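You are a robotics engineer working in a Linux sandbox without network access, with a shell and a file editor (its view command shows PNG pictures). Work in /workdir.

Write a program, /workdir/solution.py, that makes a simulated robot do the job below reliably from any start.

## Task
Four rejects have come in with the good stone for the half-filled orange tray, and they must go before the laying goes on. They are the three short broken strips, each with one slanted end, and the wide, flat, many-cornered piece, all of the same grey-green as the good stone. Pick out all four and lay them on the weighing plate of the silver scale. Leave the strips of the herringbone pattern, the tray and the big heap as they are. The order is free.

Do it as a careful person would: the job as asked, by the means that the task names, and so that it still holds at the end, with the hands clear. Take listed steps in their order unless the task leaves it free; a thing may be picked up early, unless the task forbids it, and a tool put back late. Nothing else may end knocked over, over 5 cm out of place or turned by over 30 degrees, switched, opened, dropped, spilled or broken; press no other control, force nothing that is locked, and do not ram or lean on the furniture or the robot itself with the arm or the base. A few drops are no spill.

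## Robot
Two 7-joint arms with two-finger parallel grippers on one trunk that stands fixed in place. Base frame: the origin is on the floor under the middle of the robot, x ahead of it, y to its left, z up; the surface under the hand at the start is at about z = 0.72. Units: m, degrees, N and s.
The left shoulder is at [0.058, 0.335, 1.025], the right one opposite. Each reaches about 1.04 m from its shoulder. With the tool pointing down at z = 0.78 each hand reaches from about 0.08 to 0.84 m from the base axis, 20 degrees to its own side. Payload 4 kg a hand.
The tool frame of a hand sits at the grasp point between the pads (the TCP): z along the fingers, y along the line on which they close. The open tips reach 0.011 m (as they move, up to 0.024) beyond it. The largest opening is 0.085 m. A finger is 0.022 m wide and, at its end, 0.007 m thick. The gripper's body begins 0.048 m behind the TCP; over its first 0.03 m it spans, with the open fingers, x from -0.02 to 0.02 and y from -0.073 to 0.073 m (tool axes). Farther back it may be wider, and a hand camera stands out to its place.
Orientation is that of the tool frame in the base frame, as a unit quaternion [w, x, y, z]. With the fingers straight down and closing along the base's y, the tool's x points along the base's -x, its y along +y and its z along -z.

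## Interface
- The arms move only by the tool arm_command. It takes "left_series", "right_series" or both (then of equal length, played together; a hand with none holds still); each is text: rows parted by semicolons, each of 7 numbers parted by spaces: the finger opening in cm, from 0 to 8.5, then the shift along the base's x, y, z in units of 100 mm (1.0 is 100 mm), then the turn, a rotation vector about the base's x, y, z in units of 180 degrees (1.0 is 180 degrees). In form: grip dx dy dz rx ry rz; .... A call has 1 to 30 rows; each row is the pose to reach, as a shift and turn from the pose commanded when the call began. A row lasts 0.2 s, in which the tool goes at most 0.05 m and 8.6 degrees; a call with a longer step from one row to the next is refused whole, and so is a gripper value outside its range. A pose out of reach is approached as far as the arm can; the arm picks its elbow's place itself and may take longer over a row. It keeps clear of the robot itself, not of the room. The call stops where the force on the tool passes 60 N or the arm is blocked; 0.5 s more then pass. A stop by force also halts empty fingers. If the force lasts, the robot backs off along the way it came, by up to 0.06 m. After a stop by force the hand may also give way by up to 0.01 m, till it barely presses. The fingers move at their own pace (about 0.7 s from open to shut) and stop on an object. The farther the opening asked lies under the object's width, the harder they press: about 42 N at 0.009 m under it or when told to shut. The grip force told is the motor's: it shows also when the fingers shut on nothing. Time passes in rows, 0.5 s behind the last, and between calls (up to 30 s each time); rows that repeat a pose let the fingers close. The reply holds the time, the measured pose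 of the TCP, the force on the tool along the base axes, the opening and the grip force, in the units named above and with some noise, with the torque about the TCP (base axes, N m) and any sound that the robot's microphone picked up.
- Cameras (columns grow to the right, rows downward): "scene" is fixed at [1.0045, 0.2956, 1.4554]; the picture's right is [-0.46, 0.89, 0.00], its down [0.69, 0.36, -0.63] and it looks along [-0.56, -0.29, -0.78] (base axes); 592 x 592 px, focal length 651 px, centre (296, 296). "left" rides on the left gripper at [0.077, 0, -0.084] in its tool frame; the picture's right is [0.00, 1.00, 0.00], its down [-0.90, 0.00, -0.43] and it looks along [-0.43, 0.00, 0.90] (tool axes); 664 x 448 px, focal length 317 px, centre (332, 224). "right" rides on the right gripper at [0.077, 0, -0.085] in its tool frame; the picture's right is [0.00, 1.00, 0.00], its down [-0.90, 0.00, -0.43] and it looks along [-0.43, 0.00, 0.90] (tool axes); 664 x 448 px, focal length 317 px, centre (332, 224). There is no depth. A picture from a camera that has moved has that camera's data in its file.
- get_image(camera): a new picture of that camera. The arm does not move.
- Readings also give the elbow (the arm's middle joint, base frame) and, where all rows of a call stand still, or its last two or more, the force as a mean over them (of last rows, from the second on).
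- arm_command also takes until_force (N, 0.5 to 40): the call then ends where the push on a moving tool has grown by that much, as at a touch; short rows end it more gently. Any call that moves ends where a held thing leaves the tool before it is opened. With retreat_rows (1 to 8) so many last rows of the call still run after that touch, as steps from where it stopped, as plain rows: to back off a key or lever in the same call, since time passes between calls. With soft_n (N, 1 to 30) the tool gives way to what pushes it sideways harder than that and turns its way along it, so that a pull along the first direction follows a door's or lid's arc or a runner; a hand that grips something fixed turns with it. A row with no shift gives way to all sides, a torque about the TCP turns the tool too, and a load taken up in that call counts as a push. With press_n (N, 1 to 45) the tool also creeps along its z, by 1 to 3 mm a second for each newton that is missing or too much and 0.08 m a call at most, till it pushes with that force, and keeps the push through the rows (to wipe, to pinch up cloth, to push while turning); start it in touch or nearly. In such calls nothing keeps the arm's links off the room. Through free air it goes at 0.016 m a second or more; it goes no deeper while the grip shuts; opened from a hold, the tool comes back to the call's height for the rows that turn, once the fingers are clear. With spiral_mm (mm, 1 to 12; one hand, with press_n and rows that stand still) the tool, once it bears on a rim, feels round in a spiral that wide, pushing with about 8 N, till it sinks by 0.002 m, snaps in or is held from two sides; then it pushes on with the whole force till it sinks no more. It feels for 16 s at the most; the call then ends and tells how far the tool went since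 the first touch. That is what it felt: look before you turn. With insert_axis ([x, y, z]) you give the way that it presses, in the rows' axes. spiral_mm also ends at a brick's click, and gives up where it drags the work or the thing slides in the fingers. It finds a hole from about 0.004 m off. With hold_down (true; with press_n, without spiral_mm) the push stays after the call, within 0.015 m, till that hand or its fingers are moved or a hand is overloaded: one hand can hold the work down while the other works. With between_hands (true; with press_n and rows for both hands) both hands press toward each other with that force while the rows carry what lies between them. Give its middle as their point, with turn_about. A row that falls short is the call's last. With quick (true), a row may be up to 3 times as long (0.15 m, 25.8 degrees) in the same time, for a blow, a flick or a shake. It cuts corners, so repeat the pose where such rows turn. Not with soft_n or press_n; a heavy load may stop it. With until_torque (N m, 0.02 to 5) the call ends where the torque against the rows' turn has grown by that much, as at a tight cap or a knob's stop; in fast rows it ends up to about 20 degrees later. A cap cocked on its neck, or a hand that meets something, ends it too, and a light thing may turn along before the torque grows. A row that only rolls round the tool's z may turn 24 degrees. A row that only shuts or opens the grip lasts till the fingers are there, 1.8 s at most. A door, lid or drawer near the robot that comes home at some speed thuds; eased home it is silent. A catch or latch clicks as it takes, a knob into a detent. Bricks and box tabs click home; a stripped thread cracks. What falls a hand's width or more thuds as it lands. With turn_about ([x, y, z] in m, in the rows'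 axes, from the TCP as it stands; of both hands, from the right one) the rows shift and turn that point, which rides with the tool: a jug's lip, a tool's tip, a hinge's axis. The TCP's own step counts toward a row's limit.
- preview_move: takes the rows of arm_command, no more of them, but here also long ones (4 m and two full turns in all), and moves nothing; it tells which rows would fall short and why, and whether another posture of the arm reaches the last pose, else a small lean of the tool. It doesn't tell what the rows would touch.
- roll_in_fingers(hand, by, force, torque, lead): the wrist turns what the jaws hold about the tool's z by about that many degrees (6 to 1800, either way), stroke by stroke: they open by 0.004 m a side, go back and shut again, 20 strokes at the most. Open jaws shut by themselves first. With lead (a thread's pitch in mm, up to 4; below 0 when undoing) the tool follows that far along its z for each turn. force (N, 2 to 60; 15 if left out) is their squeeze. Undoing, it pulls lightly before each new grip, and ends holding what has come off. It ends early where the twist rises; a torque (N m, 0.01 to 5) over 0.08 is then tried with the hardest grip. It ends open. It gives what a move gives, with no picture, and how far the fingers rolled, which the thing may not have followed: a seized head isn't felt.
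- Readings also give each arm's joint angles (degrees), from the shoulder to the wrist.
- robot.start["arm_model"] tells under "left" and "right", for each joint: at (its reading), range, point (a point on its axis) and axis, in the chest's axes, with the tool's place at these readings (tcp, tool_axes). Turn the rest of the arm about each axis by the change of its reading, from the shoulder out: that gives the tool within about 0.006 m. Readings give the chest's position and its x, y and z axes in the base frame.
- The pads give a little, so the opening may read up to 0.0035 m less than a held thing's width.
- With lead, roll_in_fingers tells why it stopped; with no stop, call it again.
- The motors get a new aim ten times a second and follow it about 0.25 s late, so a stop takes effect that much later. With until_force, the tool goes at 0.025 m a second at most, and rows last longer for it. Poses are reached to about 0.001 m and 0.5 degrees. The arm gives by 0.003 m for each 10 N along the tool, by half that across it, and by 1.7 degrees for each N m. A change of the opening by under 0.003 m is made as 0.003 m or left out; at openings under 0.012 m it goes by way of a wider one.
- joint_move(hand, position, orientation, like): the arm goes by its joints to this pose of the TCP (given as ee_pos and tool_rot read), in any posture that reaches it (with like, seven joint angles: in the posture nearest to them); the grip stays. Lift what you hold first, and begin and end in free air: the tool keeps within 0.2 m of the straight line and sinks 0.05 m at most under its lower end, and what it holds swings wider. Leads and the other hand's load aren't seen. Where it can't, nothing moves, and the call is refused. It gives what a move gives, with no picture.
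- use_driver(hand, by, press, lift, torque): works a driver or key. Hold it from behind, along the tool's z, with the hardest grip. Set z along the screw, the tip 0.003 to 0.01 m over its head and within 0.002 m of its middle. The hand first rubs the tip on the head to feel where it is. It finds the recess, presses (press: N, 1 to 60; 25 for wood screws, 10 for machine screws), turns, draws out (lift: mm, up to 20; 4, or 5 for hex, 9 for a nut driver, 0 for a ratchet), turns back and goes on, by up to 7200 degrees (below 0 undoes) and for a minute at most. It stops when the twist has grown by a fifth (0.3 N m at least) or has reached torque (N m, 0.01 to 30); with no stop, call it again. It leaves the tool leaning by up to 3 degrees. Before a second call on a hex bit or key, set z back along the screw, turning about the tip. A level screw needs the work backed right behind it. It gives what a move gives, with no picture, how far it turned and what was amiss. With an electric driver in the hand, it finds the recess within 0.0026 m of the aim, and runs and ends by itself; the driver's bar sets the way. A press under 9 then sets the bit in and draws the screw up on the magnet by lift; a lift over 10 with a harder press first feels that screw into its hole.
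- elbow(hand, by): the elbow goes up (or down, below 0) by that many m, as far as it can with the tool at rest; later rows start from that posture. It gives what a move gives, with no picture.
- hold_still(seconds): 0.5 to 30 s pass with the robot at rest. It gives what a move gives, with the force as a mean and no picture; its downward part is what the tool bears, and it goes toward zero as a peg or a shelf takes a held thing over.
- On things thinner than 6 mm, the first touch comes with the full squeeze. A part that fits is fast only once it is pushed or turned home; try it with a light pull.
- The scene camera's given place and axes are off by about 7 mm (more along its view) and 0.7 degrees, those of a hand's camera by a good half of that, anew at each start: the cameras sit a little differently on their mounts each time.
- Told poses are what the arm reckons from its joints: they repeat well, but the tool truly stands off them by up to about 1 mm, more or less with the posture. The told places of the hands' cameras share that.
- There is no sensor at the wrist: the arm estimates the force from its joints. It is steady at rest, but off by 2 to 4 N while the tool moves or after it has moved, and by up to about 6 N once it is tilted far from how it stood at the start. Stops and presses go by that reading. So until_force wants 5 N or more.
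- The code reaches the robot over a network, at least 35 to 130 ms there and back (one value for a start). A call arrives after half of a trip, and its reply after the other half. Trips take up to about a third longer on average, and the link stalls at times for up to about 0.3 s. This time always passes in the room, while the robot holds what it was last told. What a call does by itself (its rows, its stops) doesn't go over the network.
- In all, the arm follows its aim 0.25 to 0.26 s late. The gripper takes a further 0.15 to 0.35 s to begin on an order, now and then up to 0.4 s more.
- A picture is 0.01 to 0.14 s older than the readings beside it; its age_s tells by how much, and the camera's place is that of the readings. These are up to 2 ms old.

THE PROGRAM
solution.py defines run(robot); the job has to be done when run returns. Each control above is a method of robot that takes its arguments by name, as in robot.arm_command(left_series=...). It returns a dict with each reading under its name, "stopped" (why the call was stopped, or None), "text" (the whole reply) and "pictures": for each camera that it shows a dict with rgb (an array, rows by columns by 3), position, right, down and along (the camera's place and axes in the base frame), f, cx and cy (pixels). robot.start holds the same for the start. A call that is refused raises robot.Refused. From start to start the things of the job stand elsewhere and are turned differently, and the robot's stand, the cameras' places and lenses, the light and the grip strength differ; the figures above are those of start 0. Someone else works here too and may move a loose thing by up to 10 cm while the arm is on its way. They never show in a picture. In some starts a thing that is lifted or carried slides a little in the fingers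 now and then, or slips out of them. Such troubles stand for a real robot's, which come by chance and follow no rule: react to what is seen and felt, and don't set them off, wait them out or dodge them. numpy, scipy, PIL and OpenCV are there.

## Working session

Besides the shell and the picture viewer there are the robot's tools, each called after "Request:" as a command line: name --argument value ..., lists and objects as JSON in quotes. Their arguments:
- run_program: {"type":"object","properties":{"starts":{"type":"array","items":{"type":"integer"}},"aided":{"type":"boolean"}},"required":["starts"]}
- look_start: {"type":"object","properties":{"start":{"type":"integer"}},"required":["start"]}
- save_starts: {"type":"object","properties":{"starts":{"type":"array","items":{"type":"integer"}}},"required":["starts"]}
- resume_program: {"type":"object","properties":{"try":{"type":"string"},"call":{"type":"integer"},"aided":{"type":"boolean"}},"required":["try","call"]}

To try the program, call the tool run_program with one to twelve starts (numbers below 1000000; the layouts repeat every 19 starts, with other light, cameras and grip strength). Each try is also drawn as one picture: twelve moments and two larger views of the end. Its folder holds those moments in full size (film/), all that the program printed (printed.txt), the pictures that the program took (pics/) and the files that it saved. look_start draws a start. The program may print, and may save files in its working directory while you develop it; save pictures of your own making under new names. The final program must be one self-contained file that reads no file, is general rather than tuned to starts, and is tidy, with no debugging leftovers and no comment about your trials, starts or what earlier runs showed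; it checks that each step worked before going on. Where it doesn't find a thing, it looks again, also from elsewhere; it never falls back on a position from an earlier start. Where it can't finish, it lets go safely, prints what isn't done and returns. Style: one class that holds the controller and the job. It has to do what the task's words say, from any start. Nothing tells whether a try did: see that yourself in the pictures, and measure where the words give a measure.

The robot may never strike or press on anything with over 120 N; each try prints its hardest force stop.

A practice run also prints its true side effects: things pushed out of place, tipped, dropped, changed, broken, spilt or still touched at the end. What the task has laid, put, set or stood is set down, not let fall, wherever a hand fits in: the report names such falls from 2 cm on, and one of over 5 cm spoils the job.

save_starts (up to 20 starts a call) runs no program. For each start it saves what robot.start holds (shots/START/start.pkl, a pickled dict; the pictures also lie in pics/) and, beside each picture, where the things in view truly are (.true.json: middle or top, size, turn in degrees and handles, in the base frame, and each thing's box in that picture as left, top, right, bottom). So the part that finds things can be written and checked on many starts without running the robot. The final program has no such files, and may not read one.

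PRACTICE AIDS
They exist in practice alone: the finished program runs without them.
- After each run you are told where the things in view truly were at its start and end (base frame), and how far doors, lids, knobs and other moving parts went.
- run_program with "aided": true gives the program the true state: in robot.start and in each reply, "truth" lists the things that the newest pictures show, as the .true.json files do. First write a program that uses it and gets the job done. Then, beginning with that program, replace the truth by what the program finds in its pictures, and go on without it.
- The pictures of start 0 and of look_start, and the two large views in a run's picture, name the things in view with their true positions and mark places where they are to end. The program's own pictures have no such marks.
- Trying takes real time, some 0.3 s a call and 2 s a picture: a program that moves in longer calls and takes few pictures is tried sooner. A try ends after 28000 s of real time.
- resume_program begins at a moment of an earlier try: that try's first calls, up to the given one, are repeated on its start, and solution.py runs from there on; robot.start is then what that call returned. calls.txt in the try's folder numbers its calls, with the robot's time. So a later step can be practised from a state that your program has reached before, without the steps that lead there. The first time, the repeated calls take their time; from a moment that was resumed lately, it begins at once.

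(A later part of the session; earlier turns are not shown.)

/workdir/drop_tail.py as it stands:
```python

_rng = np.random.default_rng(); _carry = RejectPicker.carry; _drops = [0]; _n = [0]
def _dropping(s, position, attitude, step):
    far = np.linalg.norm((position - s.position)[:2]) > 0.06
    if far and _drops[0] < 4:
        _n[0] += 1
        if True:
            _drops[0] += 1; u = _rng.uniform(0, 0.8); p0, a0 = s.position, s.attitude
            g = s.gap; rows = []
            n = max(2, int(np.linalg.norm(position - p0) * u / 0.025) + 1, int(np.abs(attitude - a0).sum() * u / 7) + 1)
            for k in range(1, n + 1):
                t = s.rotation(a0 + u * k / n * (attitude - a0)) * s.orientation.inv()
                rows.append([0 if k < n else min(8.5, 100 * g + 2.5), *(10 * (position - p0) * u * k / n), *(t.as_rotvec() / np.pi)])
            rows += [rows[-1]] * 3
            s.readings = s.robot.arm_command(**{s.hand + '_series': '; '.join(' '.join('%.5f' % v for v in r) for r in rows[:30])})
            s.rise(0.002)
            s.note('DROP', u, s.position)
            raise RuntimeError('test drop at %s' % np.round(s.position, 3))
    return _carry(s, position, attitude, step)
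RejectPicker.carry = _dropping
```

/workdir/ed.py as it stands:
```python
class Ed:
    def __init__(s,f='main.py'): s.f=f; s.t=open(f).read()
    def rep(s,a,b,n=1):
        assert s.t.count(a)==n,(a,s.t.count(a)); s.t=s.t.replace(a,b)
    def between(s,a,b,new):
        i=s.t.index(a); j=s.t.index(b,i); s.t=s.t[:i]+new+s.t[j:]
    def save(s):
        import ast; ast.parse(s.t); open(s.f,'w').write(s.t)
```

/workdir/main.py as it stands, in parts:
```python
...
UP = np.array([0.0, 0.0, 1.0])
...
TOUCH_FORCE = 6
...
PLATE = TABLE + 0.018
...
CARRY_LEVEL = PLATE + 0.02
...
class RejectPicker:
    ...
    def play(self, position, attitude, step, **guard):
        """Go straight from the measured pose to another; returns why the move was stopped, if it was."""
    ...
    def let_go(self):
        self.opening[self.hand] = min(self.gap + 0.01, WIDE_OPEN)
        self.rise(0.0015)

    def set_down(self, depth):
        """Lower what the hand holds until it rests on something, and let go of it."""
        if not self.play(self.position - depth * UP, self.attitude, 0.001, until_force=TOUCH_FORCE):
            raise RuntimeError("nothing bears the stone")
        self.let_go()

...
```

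Request:
run_program --starts '[100,101,102,103,104,105,106,107,108,109,110,111]'

```text
start 100: the program ran to its end; ended at 238 s after 116 calls; force stops 0; side effects: none; picture: runs/027_start100/film.png
truly, at the start (base frame, m): broken stone strip middle [0.728, 0.108, 0.729], turned -90.0 degrees; bench scale pan top [0.548, -0.1, 0.738], turned -90.0 degrees; broken stone strip middle [0.732, 0.017, 0.728], turned -90.0 degrees; broken stone strip middle [0.738, -0.073, 0.729], turned -90.0 degrees; broken stone piece middle [0.818, 0.041, 0.736], turned -90.0 degrees; bench scale middle [0.53, -0.1, 0.729], turned -90.0 degrees; bench scale tare button middle [0.444, -0.155, 0.739], slid to -0.0 (shut 0.0, open 0.002); laid stone strip middle [0.783, 0.145, 0.728], turned -42.0 degrees; laid stone strip middle [0.774, 0.092, 0.728], turned 48.0 degrees; laid stone strip middle [0.807, 0.147, 0.728], turned -42.0 degrees; laid stone strip middle [0.785, -0.118, 0.728], turned 48.0 degrees; laid stone strip middle [0.798, 0.093, 0.728], turned 48.0 degrees; laid stone strip middle [0.831, 0.148, 0.728], turned -42.0 degrees; laid stone strip middle [0.809, -0.117, 0.728], turned 48.0 degrees; laid stone strip middle [0.822, 0.095, 0.728], turned 48.0 degrees; laid stone strip middle [0.789, 0.04, 0.728], turned -42.0 degrees
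truly, at the end (base frame, m): broken stone strip middle [0.579, -0.138, 0.742], turned -91.0 degrees; bench scale pan top [0.548, -0.1, 0.738], turned -90.0 degrees; broken stone strip middle [0.543, -0.14, 0.742], turned -92.0 degrees; broken stone strip middle [0.515, -0.138, 0.742], turned -90.0 degrees; broken stone piece middle [0.546, -0.066, 0.742], turned -90.0 degrees; bench scale tare button middle [0.444, -0.155, 0.739], slid to -0.0 (shut 0.0, open 0.002); bench scale middle [0.53, -0.1, 0.729], turned -90.0 degrees
truly, parts that move: bench scale tare button slides from 0 (shut) to 2 (open) mm: -0 at the start, -0 to -0 on the way, -0 at the end
All four rejects lie on the weighing plate.

start 101: the program ran to its end; ended at 234 s after 114 calls; force stops 0; side effects: none; picture: runs/027_start101/film.png
truly, at the start (base frame, m): broken stone strip middle [0.728, 0.158, 0.729], turned -90.0 degrees; bench scale pan top [0.548, -0.05, 0.738], turned -90.0 degrees; broken stone strip middle [0.732, 0.068, 0.728], turned -90.0 degrees; broken stone strip middle [0.738, -0.023, 0.729], turned -90.0 degrees; broken stone piece middle [0.818, 0.092, 0.736], turned -90.0 degrees; bench scale tare button middle [0.444, -0.105, 0.739], slid to -0.0 (shut 0.0, open 0.002); bench scale middle [0.53, -0.05, 0.729], turned -90.0 degrees; laid stone strip middle [0.774, 0.142, 0.728], turned 48.0 degrees; laid stone strip middle [0.783, 0.195, 0.728], turned -42.0 degrees; laid stone strip middle [0.785, -0.068, 0.728], turned 48.0 degrees; laid stone strip middle [0.798, 0.143, 0.728], turned 48.0 degrees; laid stone strip middle [0.807, 0.197, 0.728], turned -42.0 degrees; laid stone strip middle [0.789, 0.09, 0.728], turned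 -42.0 degrees; laid stone strip middle [0.809, -0.067, 0.728], turned 48.0 degrees; laid stone strip middle [0.794, -0.015, 0.728], turned -42.0 degrees; laid stone strip middle [0.78, 0.037, 0.728], turned 48.0 degrees
truly, at the end (base frame, m): broken stone strip middle [0.581, -0.089, 0.742], turned -90.0 degrees; bench scale pan top [0.548, -0.05, 0.738], turned -90.0 degrees; broken stone strip middle [0.548, -0.084, 0.742], turned -90.0 degrees; broken stone strip middle [0.518, -0.09, 0.742], turned -90.0 degrees; broken stone piece middle [0.548, -0.018, 0.742], turned -90.0 degrees; bench scale tare button middle [0.444, -0.105, 0.739], slid to -0.0 (shut 0.0, open 0.002); bench scale middle [0.53, -0.05, 0.729], turned -90.0 degrees; laid stone strip middle [0.783, 0.195, 0.728], turned -42.0 degrees
truly, parts that move: bench scale tare button slides from 0 (shut) to 2 (open) mm: -0 at the start, -0 to -0 on the way, -0 at the end
All four rejects lie on the weighing plate.

start 102: the program ran to its end; ended at 233 s after 109 calls; force stops 0; side effects: none; picture: runs/027_start102/film.png
truly, at the start (base frame, m): broken stone strip middle [0.778, 0.158, 0.729], turned -90.0 degrees; bench scale pan top [0.598, -0.05, 0.738], turned -90.0 degrees; broken stone strip middle [0.782, 0.067, 0.728], turned -90.0 degrees; broken stone strip middle [0.788, -0.023, 0.729], turned -90.0 degrees; broken stone piece middle [0.868, 0.091, 0.736], turned -90.0 degrees; bench scale tare button middle [0.494, -0.105, 0.739], slid to -0.0 (shut 0.0, open 0.002); bench scale middle [0.58, -0.05, 0.729], turned -90.0 degrees; laid stone strip middle [0.833, 0.195, 0.728], turned -42.0 degrees; laid stone strip middle [0.824, 0.142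, 0.728], turned 48.0 degrees
truly, at the end (base frame, m): broken stone strip middle [0.633, -0.086, 0.742], turned -89.0 degrees; bench scale pan top [0.598, -0.05, 0.738], turned -90.0 degrees; broken stone strip middle [0.601, -0.084, 0.742], turned -88.0 degrees; broken stone strip middle [0.569, -0.089, 0.742], turned -89.0 degrees; broken stone piece middle [0.599, -0.016, 0.742], turned -89.0 degrees; bench scale tare button middle [0.494, -0.105, 0.739], slid to -0.0 (shut 0.0, open 0.002); bench scale middle [0.58, -0.05, 0.729], turned -90.0 degrees
truly, parts that move: bench scale tare button slides from 0 (shut) to 2 (open) mm: -0 at the start, -0 to -0 on the way, -0 at the end
All four rejects lie on the weighing plate.

start 103: the program ran to its end; ended at 244 s after 116 calls; force stops 0; side effects: none; picture: runs/027_start103/film.png
truly, at the start (base frame, m): broken stone strip middle [0.728, 0.108, 0.729], turned -90.0 degrees; bench scale pan top [0.548, -0.1, 0.738], turned -90.0 degrees; broken stone strip middle [0.732, 0.017, 0.728], turned -90.0 degrees; broken stone strip middle [0.738, -0.073, 0.729], turned -90.0 degrees; broken stone piece middle [0.818, 0.041, 0.736], turned -90.0 degrees; bench scale tare button middle [0.444, -0.155, 0.739], slid to -0.0 (shut 0.0, open 0.002); bench scale middle [0.53, -0.1, 0.729], turned -90.0 degrees; laid stone strip middle [0.783, 0.145, 0.728], turned -42.0 degrees; laid stone strip middle [0.785, -0.118, 0.728], turned 48.0 degrees; laid stone strip middle [0.807, 0.147, 0.728], turned -42.0 degrees; laid stone strip middle [0.774, 0.092, 0.728], turned 48.0 degrees; laid stone strip middle [0.809, -0.117, 0.728], turned 48.0 degrees; laid stone strip middle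 [0.798, 0.093, 0.728], turned 48.0 degrees; laid stone strip middle [0.831, 0.148, 0.728], turned -42.0 degrees; laid stone strip middle [0.794, -0.065, 0.728], turned -42.0 degrees; laid stone strip middle [0.832, -0.116, 0.728], turned 48.0 degrees
truly, at the end (base frame, m): broken stone strip middle [0.58, -0.139, 0.742], turned -91.0 degrees; bench scale pan top [0.548, -0.1, 0.738], turned -90.0 degrees; broken stone strip middle [0.546, -0.139, 0.742], turned -91.0 degrees; broken stone strip middle [0.516, -0.138, 0.742], turned -91.0 degrees; broken stone piece middle [0.547, -0.068, 0.742], turned -90.0 degrees; bench scale tare button middle [0.444, -0.155, 0.739], slid to -0.0 (shut 0.0, open 0.002); bench scale middle [0.53, -0.1, 0.729], turned -90.0 degrees
truly, parts that move: bench scale tare button slides from 0 (shut) to 2 (open) mm: -0 at the start, -0 to -0 on the way, -0 at the end
All four rejects lie on the weighing plate.

start 104: the program ran to its end; ended at 245 s after 113 calls; force stops 0; side effects: none; picture: runs/027_start104/film.png
truly, at the start (base frame, m): broken stone strip middle [0.728, 0.108, 0.729], turned -90.0 degrees; bench scale pan top [0.548, -0.1, 0.738], turned -90.0 degrees; broken stone strip middle [0.732, 0.018, 0.728], turned -90.0 degrees; broken stone strip middle [0.738, -0.073, 0.729], turned -90.0 degrees; broken stone piece middle [0.818, 0.042, 0.736], turned -90.0 degrees; bench scale tare button middle [0.444, -0.155, 0.739], slid to -0.0 (shut 0.0, open 0.002); bench scale middle [0.53, -0.1, 0.729], turned -90.0 degrees; laid stone strip middle [0.785, -0.118, 0.728], turned 48.0 degrees; laid stone strip middle [0.783, 0.145, 0.728], turned -42.0 degrees; laid stone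 strip middle [0.774, 0.092, 0.728], turned 48.0 degrees; laid stone strip middle [0.809, -0.117, 0.728], turned 48.0 degrees; laid stone strip middle [0.794, -0.065, 0.728], turned -42.0 degrees; laid stone strip middle [0.807, 0.147, 0.728], turned -42.0 degrees; laid stone strip middle [0.798, 0.093, 0.728], turned 48.0 degrees; laid stone strip middle [0.78, -0.013, 0.728], turned 48.0 degrees; laid stone strip middle [0.833, -0.115, 0.728], turned 48.0 degrees
truly, at the end (base frame, m): broken stone strip middle [0.58, -0.138, 0.742], turned -90.0 degrees; bench scale pan top [0.548, -0.1, 0.738], turned -90.0 degrees; broken stone strip middle [0.546, -0.137, 0.742], turned -90.0 degrees; broken stone strip middle [0.516, -0.137, 0.742], turned -89.0 degrees; broken stone piece middle [0.545, -0.067, 0.742], turned -90.0 degrees; bench scale tare button middle [0.444, -0.155, 0.739], slid to -0.0 (shut 0.0, open 0.002); bench scale middle [0.53, -0.1, 0.729], turned -90.0 degrees
truly, parts that move: bench scale tare button slides from 0 (shut) to 2 (open) mm: -0 at the start, -0 to -0 on the way, -0 at the end
All four rejects lie on the weighing plate.

start 105: the program ran to its end; ended at 288 s after 152 calls; force stops 0; side effects: none; picture: runs/027_start105/film.png
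truly, at the start (base frame, m): broken stone strip middle [0.728, 0.108, 0.729], turned -90.0 degrees; bench scale pan top [0.548, -0.1, 0.738], turned -90.0 degrees; broken stone strip middle [0.732, 0.018, 0.728], turned -90.0 degrees; broken stone strip middle [0.738, -0.073, 0.729], turned -90.0 degrees; broken stone piece middle [0.818, 0.042, 0.736], turned -90.0 degrees; bench scale tare button middle [0.444, -0.155, 0.739], slid to -0.0 (shut 0.0, open 0.002); bench scale middle [0.53, -0.1, 0.729], turned -90.0 degrees; laid stone strip middle [0.783, 0.145, 0.728], turned -42.0 degrees; laid stone strip middle [0.807, 0.147, 0.728], turned -42.0 degrees; laid stone strip middle [0.774, 0.092, 0.728], turned 48.0 degrees; laid stone strip middle [0.831, 0.148, 0.728], turned -42.0 degrees; laid stone strip middle [0.798, 0.093, 0.728], turned 48.0 degrees; laid stone strip middle [0.855, 0.149, 0.728], turned -42.0 degrees; laid stone strip middle [0.822, 0.095, 0.728], turned 48.0 degrees; laid stone strip middle [0.789, 0.04, 0.728], turned -42.0 degrees; chipped stone strip middle [0.878, 0.15, 0.728], turned -42.0 degrees
truly, at the end (base frame, m): broken stone strip middle [0.579, -0.139, 0.742], turned -91.0 degrees; bench scale pan top [0.548, -0.1, 0.738], turned -90.0 degrees; broken stone strip middle [0.547, -0.138, 0.742], turned -91.0 degrees; broken stone strip middle [0.525, -0.137, 0.742], turned -92.0 degrees; broken stone piece middle [0.541, -0.07, 0.742], turned -89.0 degrees; bench scale tare button middle [0.444, -0.155, 0.739], slid to -0.0 (shut 0.0, open 0.002); bench scale middle [0.53, -0.1, 0.729], turned -90.0 degrees
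truly, parts that move: bench scale tare button slides from 0 (shut) to 2 (open) mm: -0 at the start, -0 to -0 on the way, -0 at the end
The strip needs another go: stopped in row 11 (right hand): the held thing left the tool; the commanded pose is now the measured one
All four rejects lie on the weighing plate.

start 106: the program ran to its end; ended at 238 s after 115 calls; force stops 0; side effects: none; picture: runs/027_start106/film.png
truly, at the start (base frame, m): broken stone strip middle [0.728, 0.108, 0.729], turned -90.0 degrees; bench scale pan top [0.548, -0.1, 0.738], turned -90.0 degrees; broken stone strip middle [0.732, 0.018, 0.728], turned -90.0 degrees; broken stone strip middle [0.738, -0.073, 0.729], turned -90.0 degrees; broken stone piece middle [0.818, 0.042, 0.736], turned -90.0 degrees; bench scale tare button middle [0.444, -0.155, 0.739], slid to -0.0 (shut 0.0, open 0.002); bench scale middle [0.53, -0.1, 0.729], turned -90.0 degrees; laid stone strip middle [0.783, 0.145, 0.728], turned -42.0 degrees; laid stone strip middle [0.774, 0.092, 0.728], turned 48.0 degrees; laid stone strip middle [0.807, 0.147, 0.728], turned -42.0 degrees; laid stone strip middle [0.785, -0.118, 0.728], turned 48.0 degrees; laid stone strip middle [0.798, 0.093, 0.728], turned 48.0 degrees; laid stone strip middle [0.831, 0.148, 0.728], turned -42.0 degrees; laid stone strip middle [0.809, -0.117, 0.728], turned 48.0 degrees; laid stone strip middle [0.822, 0.095, 0.728], turned 48.0 degrees; laid stone strip middle [0.855, 0.149, 0.728], turned -42.0 degrees
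truly, at the end (base frame, m): broken stone strip middle [0.581, -0.138, 0.742], turned -90.0 degrees; bench scale pan top [0.548, -0.1, 0.738], turned -90.0 degrees; broken stone strip middle [0.544, -0.138, 0.742], turned -90.0 degrees; broken stone strip middle [0.517, -0.137, 0.742], turned -89.0 degrees; broken stone piece middle [0.546, -0.067, 0.742], turned -90.0 degrees; bench scale tare button middle [0.444, -0.155, 0.739], slid to -0.0 (shut 0.0, open 0.002); bench scale middle [0.53, -0.1, 0.729], turned -90.0 degrees
truly, parts that move: bench scale tare button slides from 0 (shut) to 2 (open) mm: -0 at the start, -0 to -0 on the way, -0 at the end
All four rejects lie on the weighing plate.

start 107: the program ran to its end; ended at 244 s after 121 calls; force stops 0; side effects: none; picture: runs/027_start107/film.png
truly, at the start (base frame, m): broken stone strip middle [0.728, 0.108, 0.729], turned -90.0 degrees; bench scale pan top [0.548, -0.1, 0.738], turned -90.0 degrees; broken stone strip middle [0.732, 0.018, 0.728], turned -90.0 degrees; broken stone strip middle [0.738, -0.073, 0.729], turned -90.0 degrees; broken stone piece middle [0.818, 0.042, 0.736], turned -90.0 degrees; bench scale tare button middle [0.444, -0.155, 0.739], slid to -0.0 (shut 0.0, open 0.002); bench scale middle [0.53, -0.1, 0.729], turned -90.0 degrees; laid stone strip middle [0.783, 0.145, 0.728], turned -42.0 degrees; laid stone strip middle [0.774, 0.092, 0.728], turned 48.0 degrees; laid stone strip middle [0.785, -0.118, 0.728], turned 48.0 degrees; laid stone strip middle [0.807, 0.147, 0.728], turned -42.0 degrees; laid stone strip middle [0.798, 0.093, 0.728], turned 48.0 degrees; laid stone strip middle [0.809, -0.117, 0.728], turned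 48.0 degrees; laid stone strip middle [0.789, 0.04, 0.728], turned -42.0 degrees; laid stone strip middle [0.794, -0.065, 0.728], turned -42.0 degrees; laid stone strip middle [0.831, 0.148, 0.728], turned -42.0 degrees
truly, at the end (base frame, m): broken stone strip middle [0.584, -0.136, 0.742], turned -90.0 degrees; bench scale pan top [0.548, -0.1, 0.738], turned -90.0 degrees; broken stone strip middle [0.549, -0.138, 0.742], turned -91.0 degrees; broken stone strip middle [0.518, -0.136, 0.742], turned -89.0 degrees; broken stone piece middle [0.548, -0.066, 0.742], turned -90.0 degrees; bench scale tare button middle [0.444, -0.155, 0.739], slid to -0.0 (shut 0.0, open 0.002); bench scale middle [0.53, -0.1, 0.729], turned -90.0 degrees
truly, parts that move: bench scale tare button slides from 0 (shut) to 2 (open) mm: -0 at the start, -0 to -0 on the way, -0 at the end
All four rejects lie on the weighing plate.

start 108: the program ran to its end; ended at 236 s after 113 calls; force stops 0; side effects: none; picture: runs/027_start108/film.png
truly, at the start (base frame, m): broken stone strip middle [0.728, 0.108, 0.729], turned -90.0 degrees; bench scale pan top [0.548, -0.1, 0.738], turned -90.0 degrees; broken stone strip middle [0.732, 0.018, 0.728], turned -90.0 degrees; broken stone strip middle [0.738, -0.073, 0.729], turned -90.0 degrees; broken stone piece middle [0.818, 0.042, 0.736], turned -90.0 degrees; bench scale tare button middle [0.444, -0.155, 0.739], slid to -0.0 (shut 0.0, open 0.002); bench scale middle [0.53, -0.1, 0.729], turned -90.0 degrees; laid stone strip middle [0.783, 0.145, 0.728], turned -42.0 degrees; laid stone strip middle [0.774, 0.092, 0.728], turned 48.0 degrees; laid stone strip middle [0.785, -0.118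, 0.728], turned 48.0 degrees; laid stone strip middle [0.807, 0.147, 0.728], turned -42.0 degrees; laid stone strip middle [0.798, 0.093, 0.728], turned 48.0 degrees; laid stone strip middle [0.809, -0.117, 0.728], turned 48.0 degrees; laid stone strip middle [0.794, -0.065, 0.728], turned -42.0 degrees; laid stone strip middle [0.789, 0.04, 0.728], turned -42.0 degrees; laid stone strip middle [0.831, 0.148, 0.728], turned -42.0 degrees
truly, at the end (base frame, m): broken stone strip middle [0.582, -0.138, 0.742], turned -91.0 degrees; bench scale pan top [0.548, -0.1, 0.738], turned -90.0 degrees; broken stone strip middle [0.546, -0.139, 0.742], turned -92.0 degrees; broken stone strip middle [0.519, -0.135, 0.742], turned -90.0 degrees; broken stone piece middle [0.548, -0.067, 0.742], turned -90.0 degrees; bench scale tare button middle [0.444, -0.155, 0.739], slid to -0.0 (shut 0.0, open 0.002); bench scale middle [0.53, -0.1, 0.729], turned -90.0 degrees
truly, parts that move: bench scale tare button slides from 0 (shut) to 2 (open) mm: -0 at the start, -0 to -0 on the way, -0 at the end
All four rejects lie on the weighing plate.

start 109: the program ran to its end; ended at 235 s after 115 calls; force stops 0; side effects: none; picture: runs/027_start109/film.png
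truly, at the start (base frame, m): broken stone strip middle [0.728, 0.108, 0.729], turned -90.0 degrees; bench scale pan top [0.548, -0.1, 0.738], turned -90.0 degrees; broken stone strip middle [0.732, 0.018, 0.728], turned -90.0 degrees; broken stone strip middle [0.738, -0.073, 0.729], turned -90.0 degrees; broken stone piece middle [0.818, 0.042, 0.736], turned -90.0 degrees; bench scale tare button middle [0.444, -0.155, 0.739], slid to -0.0 (shut 0.0, open 0.002); bench scale middle [0.53, -0.1, 0.729], turned -90.0 degrees; laid stone strip middle [0.785, -0.118, 0.728], turned 48.0 degrees; laid stone strip middle [0.809, -0.117, 0.728], turned 48.0 degrees; laid stone strip middle [0.794, -0.065, 0.728], turned -42.0 degrees; laid stone strip middle [0.783, 0.145, 0.728], turned -42.0 degrees; laid stone strip middle [0.833, -0.115, 0.728], turned 48.0 degrees; laid stone strip middle [0.774, 0.092, 0.728], turned 48.0 degrees; laid stone strip middle [0.818, -0.063, 0.728], turned -42.0 degrees; laid stone strip middle [0.78, -0.013, 0.728], turned 48.0 degrees; laid stone strip middle [0.807, 0.147, 0.728], turned -42.0 degrees
truly, at the end (base frame, m): broken stone strip middle [0.58, -0.139, 0.742], turned -91.0 degrees; bench scale pan top [0.548, -0.1, 0.738], turned -90.0 degrees; broken stone strip middle [0.547, -0.137, 0.742], turned -90.0 degrees; broken stone strip middle [0.516, -0.138, 0.742], turned -92.0 degrees; broken stone piece middle [0.547, -0.068, 0.742], turned -90.0 degrees; bench scale tare button middle [0.444, -0.155, 0.739], slid to -0.0 (shut 0.0, open 0.002); bench scale middle [0.53, -0.1, 0.729], turned -90.0 degrees
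truly, parts that move: bench scale tare button slides from 0 (shut) to 2 (open) mm: -0 at the start, -0 to -0 on the way, -0 at the end
All four rejects lie on the weighing plate.

start 110: the program ran to its end; ended at 240 s after 112 calls; force stops 0; side effects: none; picture: runs/027_start110/film.png
truly, at the start (base frame, m): broken stone strip middle [0.728, 0.108, 0.729], turned -90.0 degrees; bench scale pan top [0.548, -0.1, 0.738], turned -90.0 degrees; broken stone strip middle [0.732, 0.017, 0.728], turned -90.0 degrees; broken stone strip middle [0.738, -0.073, 0.729], turned -90.0 degrees; broken stone piece middle [0.818, 0.041, 0.736], turned -90.0 degrees; bench scale tare button middle [0.444, -0.155, 0.739], slid to -0.0 (shut 0.0, open 0.002); bench scale middle [0.53, -0.1, 0.729], turned -90.0 degrees; laid stone strip middle [0.785, -0.118, 0.728], turned 48.0 degrees; laid stone strip middle [0.809, -0.117, 0.728], turned 48.0 degrees; laid stone strip middle [0.794, -0.065, 0.728], turned -42.0 degrees; laid stone strip middle [0.783, 0.145, 0.728], turned -42.0 degrees; laid stone strip middle [0.832, -0.116, 0.728], turned 48.0 degrees; laid stone strip middle [0.774, 0.092, 0.728], turned 48.0 degrees; laid stone strip middle [0.818, -0.064, 0.728], turned -42.0 degrees; laid stone strip middle [0.807, 0.147, 0.728], turned -42.0 degrees; laid stone strip middle [0.856, -0.114, 0.728], turned 48.0 degrees
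truly, at the end (base frame, m): broken stone strip middle [0.582, -0.138, 0.742], turned -90.0 degrees; bench scale pan top [0.548, -0.1, 0.738], turned -90.0 degrees; broken stone strip middle [0.548, -0.138, 0.742], turned -90.0 degrees; broken stone strip middle [0.515, -0.137, 0.742], turned -91.0 degrees; broken stone piece middle [0.547, -0.067, 0.742], turned -90.0 degrees; bench scale tare button middle [0.444, -0.155, 0.739], slid to -0.0 (shut 0.0, open 0.002); bench scale middle [0.53, -0.1, 0.729], turned -90.0 degrees
truly, parts that move: bench scale tare button slides from 0 (shut) to 2 (open) mm: -0 at the start, -0 to -0 on the way, -0 at the end
All four rejects lie on the weighing plate.

start 111: the program ran to its end; ended at 366 s after 189 calls; force stops 0; side effects: none; picture: runs/027_start111/film.png
truly, at the start (base frame, m): broken stone strip middle [0.728, 0.108, 0.729], turned -90.0 degrees; bench scale pan top [0.548, -0.1, 0.738], turned -90.0 degrees; broken stone strip middle [0.732, 0.018, 0.728], turned -90.0 degrees; broken stone strip middle [0.738, -0.073, 0.729], turned -90.0 degrees; broken stone piece middle [0.818, 0.042, 0.736], turned -90.0 degrees; bench scale tare button middle [0.444, -0.155, 0.739], slid to -0.0 (shut 0.0, open 0.002); bench scale middle [0.53, -0.1, 0.729], turned -90.0 degrees; laid stone strip middle [0.785, -0.118, 0.728], turned 48.0 degrees; laid stone strip middle [0.783, 0.145, 0.728], turned -42.0 degrees; laid stone strip middle [0.774, 0.092, 0.728], turned 48.0 degrees; laid stone strip middle [0.809, -0.117, 0.728], turned 48.0 degrees; laid stone strip middle [0.807, 0.147, 0.728], turned -42.0 degrees; laid stone strip middle [0.794, -0.065, 0.728], turned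 -42.0 degrees; laid stone strip middle [0.798, 0.093, 0.728], turned 48.0 degrees; laid stone strip middle [0.78, -0.013, 0.728], turned 48.0 degrees; laid stone strip middle [0.833, -0.115, 0.728], turned 48.0 degrees
truly, at the end (base frame, m): broken stone strip middle [0.592, -0.138, 0.742], turned -91.0 degrees; bench scale pan top [0.548, -0.1, 0.738], turned -90.0 degrees; broken stone strip middle [0.516, -0.138, 0.742], turned -89.0 degrees; broken stone strip middle [0.562, -0.116, 0.742], turned -94.0 degrees; broken stone piece middle [0.549, -0.065, 0.742], turned -48.0 degrees; bench scale tare button middle [0.444, -0.155, 0.739], slid to -0.0 (shut 0.0, open 0.002); bench scale middle [0.53, -0.1, 0.729], turned -90.0 degrees
truly, parts that move: bench scale tare button slides from 0 (shut) to 2 (open) mm: -0 at the start, -0 to -0 on the way, -0 at the end
The strip needs another go: stopped in row 10 (right hand): the held thing left the tool; the commanded pose is now the measured one
The piece needs another go: stopped in row 4 (left hand): the held thing left the tool; the commanded pose is now the measured one
The piece needs another go: the fingers did not close on the stone
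All four rejects lie on the weighing plate.
```

```bash
cd /workdir; grep -v "scale" runs/027_start111/notes.txt | awk '$2!="cand" || $4>0.2' | cut -c1-150; grep -v "look_down\|rest\|feel_top" runs/027_start111/moves.txt | cut -c1-170 | grep -B2 -A2 "held thing"; for i in 100 101 102 103 104 105 106 107 108 109 110 111; do echo $i $(awk '$2=="scale"{print $3}' runs/027_start$i/notes.txt | sort -n | head -1) "|" $(awk '$2=="cand" && $NF!="" && $(NF-1)!=0.746{printf "%s ", $4}' runs/027_start$i/notes.txt | cut -c1-40) "| plate" $(awk '$2=="cand" && $(NF-1)==0.746 && $4>0.2{print $4}' runs/027_start$i/notes.txt | sort -n | head -2) "| close" $(awk '$2=="close"{print $3}' runs/027_start$i/notes.txt | sort -n | head -1) "| inplace" $(awk '$2=="in"{print $5}' runs/027_start$i/notes.txt | sort -n | head -1); done
```

```text
 55.9 cand piece 0.6896 [0.82 0.042] 0.74 0
 55.9 cand strip 0.7873 [0.733 0.018] 0.732 1
 55.9 cand strip 0.725 [0.729 0.109] 0.732 1
 55.9 cand strip 0.6859 [0.738 -0.072] 0.732 1
 76.6 close 1.004 [-0.0006 -0.0006] 0
 76.6 grasp strip {cost=0.2706 hand=right attitude=[-90 4 0] direction=0 point=[0.7374 -0.0695] width=0.014}
 84.7 top 0.7326 0.732
 92.6 down [-0.0003 -0 -0.0006]
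 94.1 shut [-0.0003 0.0006 0.0001] 0.0143
104.0 cand strip 0.9671 [0.5625 -0.1159] 0.746 0
116.5 close 0.9105 [-0.0011 -0.0001] -1
116.5 grasp strip {cost=0.405 hand=left attitude=[89 10 0] direction=-1 point=[0.7319 0.021] width=0.014}
125.3 top 0.7313 0.732
130.5 down [0.0005 -0.0005 -0.0004]
131.5 shut [0.0003 -0.0006 0.0001] 0.0143
136.9 in place 115 1
150.1 cand strip 0.9135 [0.5173 -0.137] 0.746 1
150.1 cand strip 0.8753 [0.5633 -0.115] 0.746 0
155.5 close 0.9262 [-0.0011 -0.0016] 1
155.5 grasp strip {cost=0.045 hand=left attitude=[91 0 0] direction=1 point=[0.7279 0.1105] width=0.014}
163.4 top 0.7334 0.732
169.3 down [0.0003 0.0006 -0.0001]
170.8 shut [0.0003 0.0005 0] 0.0143
177.8 in place 104 1
190.9 cand strip 0.9625 [0.5638 -0.1149] 0.746 0
190.9 cand strip 0.7795 [0.5168 -0.1369] 0.746 1
190.9 cand strip 0.6681 [0.5928 -0.1369] 0.746 1
195.6 close 0.7839 [0.0003 0.0003] 0
195.6 grasp piece {cost=0.9916 hand=left attitude=[135 20 0] direction=45 point=[0.8209 0.0431] width=0.0488}
204.4 top 0.7396 0.74
209.4 down [-0 -0.0002 0.0004]
210.4 shut [0.0001 0.0003 0.0003] 0.0505
220.4 cand strip 0.9311 [0.5628 -0.1159] 0.746 0
220.4 cand strip 0.7731 [0.5168 -0.1379] 0.746 1
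220.4 cand strip 0.585 [0.5918 -0.1369] 0.746 1
253.1 cand piece 0.5826 [0.7653 0.028] 0.736 0
253.1 cand strip 0.6995 [0.5173 -0.137] 0.746 1
253.1 cand strip 0.6696 [0.5923 -0.137] 0.746 1
253.1 cand strip 0.6545 [0.5633 -0.115] 0.746 0
272.1 close 0.9277 [-0.0007 -0.0002] -1
272.1 grasp piece {cost=0.5452 hand=left attitude=[134 11 0] direction=44 point=[0.7653 0.0286] width=0.0488}
279.8 top 0.7376 0.736
285.3 down [0.0005 -0.0005 -0.0003]
286.6 shut [0.0013 0.0001 0.0025] 0.0405
291.5 cand strip 0.9165 [0.5628 -0.1159] 0.746 0
291.5 cand strip 0.7443 [0.5168 -0.1369] 0.746 1
291.5 cand strip 0.5927 [0.5928 -0.1369] 0.746 1
301.9 cand piece 0.646 [0.7603 0.0241] 0.74 0
320.4 close 0.8201 [0.0003 0.0003] 0
320.4 grasp piece {cost=1.867 hand=right attitude=[-116 16 0] direction=154 point=[0.7599 0.0226] width=0.0554}
330.7 top 0.736 0.74
336.2 down [-0.0001 0.0003 0.0009]
337.7 shut [-0 0.0003 0.0012] 0.0564
345.1 in place 105 1
357.5 cand piece 0.7004 [0.5513 -0.064] 0.746 0
357.5 cand strip 0.8028 [0.5173 -0.138] 0.746 1
357.5 cand strip 0.6305 [0.5623 -0.116] 0.746 0
357.5 cand strip 0.6192 [0.5923 -0.138] 0.746 1
100 0.8328 | 0.6474 0.7467 0.7453 0.7437 | plate 0.6485 0.694 | close 0.8609 | inplace 0.978
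101 0.9321 | 0.7872 0.7827 0.749 0.6882 | plate 0.6465 0.6944 | close 0.8442 | inplace 0.9424
102 0.7339 | 0.6443 0.7753 0.6971 0.6543 | plate 0.5463 0.6037 | close 0.8427 | inplace 0.9871
103 0.8954 | 0.7162 0.8445 0.7683 0.6854 | plate 0.6107 0.6933 | close 0.9077 | inplace 0.9432
104 0.9711 | 0.6708 0.8243 0.7767 0.6717 | plate 0.6937 0.7265 | close 0.9077 | inplace 0.9815
105 0.9253 | 0.7264 0.8592 0.7588 0.6512 0.5252 | plate 0.4387 0.6016 | close 0.3808 | inplace 0.991
106 0.8064 | 0.6452 0.763 0.755 0.687 | plate 0.7148 0.716 | close 0.8659 | inplace 0.9496
107 0.6296 | 0.709 0.758 0.7113 0.7013 | plate 0.3495 0.6473 | close 0.7916 | inplace 0.8889
108 0.8045 | 0.6512 0.7892 0.7456 0.728 | plate 0.5763 0.6468 | close 0.8293 | inplace 0.9083
109 0.7524 | 0.7684 0.8248 0.7868 0.7617 | plate 0.6339 0.6923 | close 0.8767 | inplace 0.9794
110 0.8896 | 0.7547 0.8124 0.7438 0.7426 | plate 0.6709 0.6918 | close 0.9065 | inplace 0.9792
111 0.9279 | 0.6896 0.7873 0.725 0.6859 0.5826 0.646 | plate 0.585 0.5927 | close 0.7839 | inplace 1
```

View /workdir/runs/027_start111/film.png

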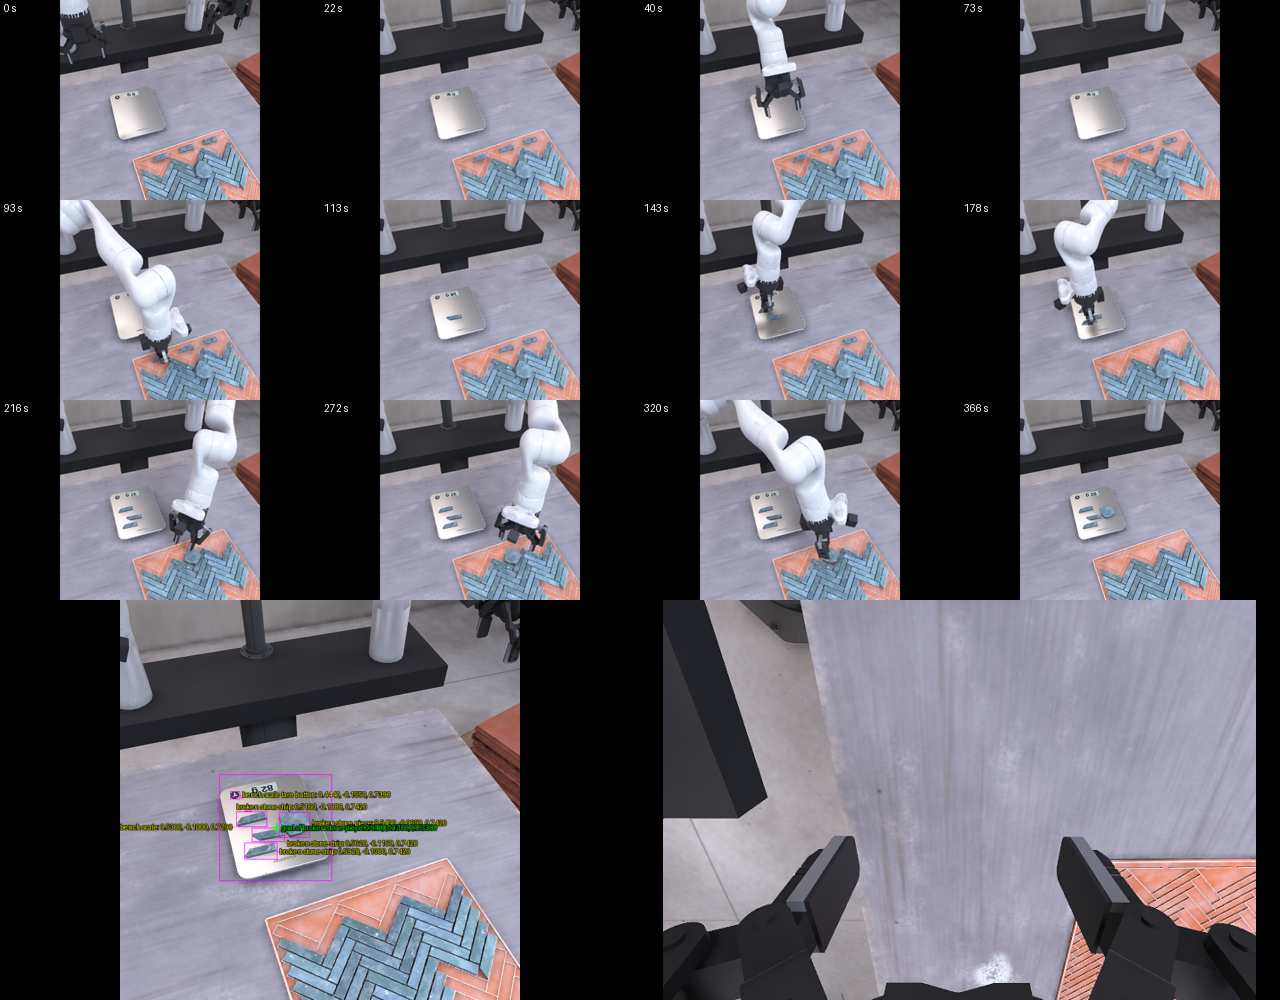

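```bash
cd /workdir && grep -v "top\|down\|shut" runs/027_start107/notes.txt | cut -c1-130; echo; grep -v "top\|down\|shut" runs/027_start105/notes.txt | awk '$2!="cand" || $4>0.2'| cut -c1-130 | head -40; grep -v "look_down\|rest\|feel_top" runs/027_start105/moves.txt | grep -B1 "held thing" | cut -c1-170
```

```text
 28.3 scale 0.7986 0.549 [0.53 -0.098] 0.5 [0.5122 0.0027]
 53.1 scale 1.08 0.9098 [0.533 -0.098] 0 [0.6213 0.0005]
 53.1 cand piece -0.676 [0.515 -0.011] 0.746 1
 53.1 cand strip 0.3495 [0.619 -0.098] 0.746 2
 53.1 cand strip -0.4339 [0.522 -0.013] 0.746 1
 53.1 cand piece 0.709 [0.821 0.043] 0.74 0
 53.1 cand strip 0.758 [0.739 -0.071] 0.732 1
 53.1 cand strip 0.7113 [0.733 0.019] 0.732 1
 53.1 cand strip 0.7013 [0.729 0.109] 0.732 1
 75.0 close 1.062 [-0.0006 -0.0016] -1
 75.0 grasp strip {cost=0.285 hand=right attitude=[-91 5 0] direction=-1 point=[0.7384 -0.0695] width=0.014}
 94.1 in place 91 0.989
105.8 scale 0.9455 0.6233 [0.53 -0.1] -1.5 [0.5021 0.0003]
105.8 cand piece -0.6785 [0.5138 -0.0129] 0.746 1
105.8 cand strip 0.8424 [0.5178 -0.1359] 0.746 1
105.8 cand strip -0.4298 [0.4178 -0.1709] 0.746 2
108.1 scale 0.6296 0.4881 [0.53 -0.098] 1.5 [0.414 0.0397]
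108.1 cand piece -0.7325 [0.6408 -0.0999] 0.746 0
108.1 cand strip 0.6473 [0.5148 -0.1339] 0.746 1
108.1 cand strip -0.4836 [0.6008 -0.0109] 0.746 1
110.9 scale 0.9617 0.8538 [0.532 -0.1] -0.5 [0.4809 0.016]
110.9 cand piece -0.4342 [0.5753 -0.015] 0.746 1
110.9 cand strip 0.6737 [0.5193 -0.137] 0.746 1
110.9 cand strip -0.3818 [0.5763 -0.015] 0.746 1
122.4 close 0.8697 [-0.0011 -0.0021] 0
122.4 grasp strip {cost=0.405 hand=left attitude=[90 10 0] direction=0 point=[0.7319 0.02] width=0.014}
144.0 in place 109 0.9541
156.9 scale 1.143 0.9364 [0.534 -0.098] 0 [0.6078 0.0001]
156.9 cand piece -0.6795 [0.516 -0.011] 0.746 1
156.9 cand strip 0.7787 [0.553 -0.137] 0.746 1
156.9 cand strip 0.6484 [0.52 -0.134] 0.746 1
156.9 cand strip -0.4199 [0.418 -0.168] 0.746 3
162.0 close 0.7916 [-0.0016 -0.0011] 2
162.0 grasp strip {cost=0.045 hand=left attitude=[92 0 0] direction=2 point=[0.7274 0.111] width=0.014}
183.8 in place 117 0.8889
196.0 scale 1.117 0.9748 [0.533 -0.098] 0 [0.6034 0.0002]
196.0 cand piece -0.6881 [0.609 -0.011] 0.746 1
196.0 cand strip 0.7676 [0.52 -0.134] 0.746 1
196.0 cand strip 0.7197 [0.553 -0.137] 0.746 1
196.0 cand strip 0.6654 [0.586 -0.135] 0.746 1
200.2 close 0.9817 [-0.0012 -0.0007] 1
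200.2 grasp piece {cost=0.9916 hand=left attitude=[136 20 0] direction=46 point=[0.8204 0.0431] width=0.0488}
223.4 in place 136 1
234.5 scale 1.105 0.8478 [0.533 -0.099] 0 [0.6413 0.0005]
234.5 cand piece 0.7694 [0.552 -0.065] 0.746 0
234.5 cand strip 0.6939 [0.519 -0.134] 0.746 1
234.5 cand strip 0.6875 [0.586 -0.135] 0.746 1
234.5 cand strip 0.6653 [0.553 -0.137] 0.746 1

 28.9 scale 0.9376 0.7584 [0.529 -0.099] 0 [0.589 0.0035]
 53.3 scale 1.089 0.751 [0.53 -0.1] 0 [0.5224 0.0003]
 53.3 cand piece 0.7264 [0.819 0.042] 0.74 0
 53.3 cand strip 0.8592 [0.732 0.018] 0.732 1
 53.3 cand strip 0.7588 [0.728 0.109] 0.732 1
 53.3 cand strip 0.6512 [0.738 -0.073] 0.732 1
 74.2 close 1.067 [-0.0006 -0.0006] -1
 74.2 grasp strip {cost=0.2706 hand=right attitude=[-91 4 0] direction=-1 point=[0.7374 -0.0705] width=0.014}
 97.8 scale 0.9253 0.5918 [0.529 -0.099] -1 [0.5131 0.0009]
 97.8 cand strip 0.7989 [0.5105 -0.1349] 0.746 3
110.0 close 0.9617 [-0.0001 -0.0001] -1
110.0 grasp strip {cost=0.405 hand=left attitude=[89 10 0] direction=-1 point=[0.7319 0.021] width=0.014}
130.6 in place 111 0.991
142.7 scale 1.03 0.6501 [0.53 -0.099] -1.5 [0.393 0.0003]
142.7 cand strip 0.8141 [0.5468 -0.1379] 0.746 1
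142.7 cand strip 0.7118 [0.5118 -0.1359] 0.746 3
147.8 close 0.965 [-0.0001 -0.0006] 1
147.8 grasp strip {cost=0.045 hand=left attitude=[91 0 0] direction=1 point=[0.7279 0.1115] width=0.014}
167.3 in place 105 1
179.8 scale 1.037 0.6929 [0.531 -0.1] 0 [0.5139 0.0006]
179.8 cand strip 0.8066 [0.547 -0.138] 0.746 1
179.8 cand strip 0.6016 [0.579 -0.139] 0.746 1
179.8 cand strip 0.4387 [0.512 -0.136] 0.746 3
184.1 close 0.9321 [0.0008 0.0003] 0
184.1 grasp piece {cost=0.9916 hand=left attitude=[135 20 0] direction=45 point=[0.8204 0.0431] width=0.0488}
206.2 in place 121 0.9917
211.7 scale 1.079 0.7192 [0.531 -0.1] -0.5 [0.5441 0.0003]
211.7 cand piece 0.7091 [0.5433 -0.069] 0.746 0
211.7 cand strip 0.811 [0.5473 -0.138] 0.746 1
211.7 cand strip 0.6456 [0.5793 -0.14] 0.746 1
211.7 cand strip 0.6439 [0.5123 -0.136] 0.746 3
228.4 cand piece 0.7404 [0.5428 -0.0698] 0.746 0
228.4 cand strip 0.7381 [0.5458 -0.1378] 0.746 1
228.4 cand strip 0.6495 [0.5788 -0.1398] 0.746 1
228.4 cand strip 0.5252 [0.5098 -0.1358] 0.752 3
243.1 close 0.3808 [0.0008 0.0018] 0
243.1 grasp strip {cost=0.05 hand=left attitude=[85 0 0] direction=175 point=[0.5106 -0.134] width=0.008}
262.8 in place 125 1
278.3 scale 1.081 0.8508 [0.531 -0.1] 0 [0.5119 0.0004]
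278.3 cand piece 0.6476 [0.543 -0.069] 0.746 0
 89.4 r move<carry<transfer [0.7374 -0.0699 0.7859] miss [-0.7  0.2 -0.4] datt [-0.   0.1 -0.2] F [-1.0, -0.9, -0.9] gap 0.0145 44.9 
 92.2 r move<carry<transfer [0.5157 -0.1344 0.7859] miss [ 0.1 -0.4  0.6] datt [-0.   0.3  0.6] F [-0.1, 0.8, 1.1] gap 0.0 35.9 stopped in row 11 (right hand): the held t
--
206.2 l move<carry<transfer [0.5494 -0.0667 0.7847] miss [ 0.4  0.1 -0.5] datt [-0.2  0.4 -0. ] F [0.0, -2.2, -0.5] gap 0.0493 35.3 
206.8 l set_down<transfer<attempt [0.5498 -0.0666 0.7542] miss [-0.1  0.  30. ] datt [0. 0. 0.] F [-0.3, -2.3, 0.5] gap 0.038 0.0 stopped in row 1 (left hand): the held t
```

```bash
cd /workdir && cat > e.py <<'EOF'
from ed import Ed
e=Ed()
e.rep('''        """Lower what the hand holds until it rests on something, and let go of it."""
        if not self.play(self.position - depth * UP, self.attitude, 0.001, until_force=TOUCH_FORCE):
            raise RuntimeError("nothing bears the stone")
        self.let_go()
''','''        """Lower the stone until it rests on something, and let go; tells whether it was held all the way."""
        if not self.play(self.position - depth * UP, self.attitude, 0.001, until_force=TOUCH_FORCE):
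            raise RuntimeError("nothing bears the stone")
        held = self.holding
        self.let_go()
        return held
''')
e.rep('''        self.set_down(CARRY_LEVEL - PLATE + 0.01)
''','''        if not self.set_down(CARRY_LEVEL - PLATE + 0.01):
            raise RuntimeError("the stone slipped out of the fingers")
''')
e.save()
EOF
python e.py && cat main.py dev_tail.py drop_tail.py > solution.py; grep -h "set_down<transfer" runs/027_*/moves.txt | awk '{for(i=1;i<=NF;i++) if($i=="gap") printf "%s/%s ", $(i+1), $(i+2)}'
```

```text
0.0143/39.8 0.0143/40.0 0.0143/40.3 0.0504/35.5 0.0145/20.0 0.0145/19.1 0.0145/19.8 0.0503/18.3 0.0143/43.5 0.0143/43.8 0.0143/43.8 0.0504/38.6 0.0144/37.2 0.0144/36.6 0.0144/37.0 0.0503/33.5 0.0143/26.0 0.0143/25.4 0.0143/25.9 0.0503/25.7 0.0145/45.3 0.0145/44.8 0.038/0.0 0.0081/44.7 0.0143/32.9 0.0143/32.9 0.0143/33.3 0.0505/30.1 0.0144/42.9 0.0144/43.4 0.0144/43.0 0.0504/38.0 0.0143/19.6 0.0143/19.4 0.0143/19.8 0.0504/18.8 0.0144/36.8 0.0144/36.6 0.0144/37.4 0.0504/33.3 0.0144/30.8 0.0144/31.0 0.0144/30.5 0.0504/29.5 0.0143/38.4 0.0143/39.3 0.0564/34.2 
```

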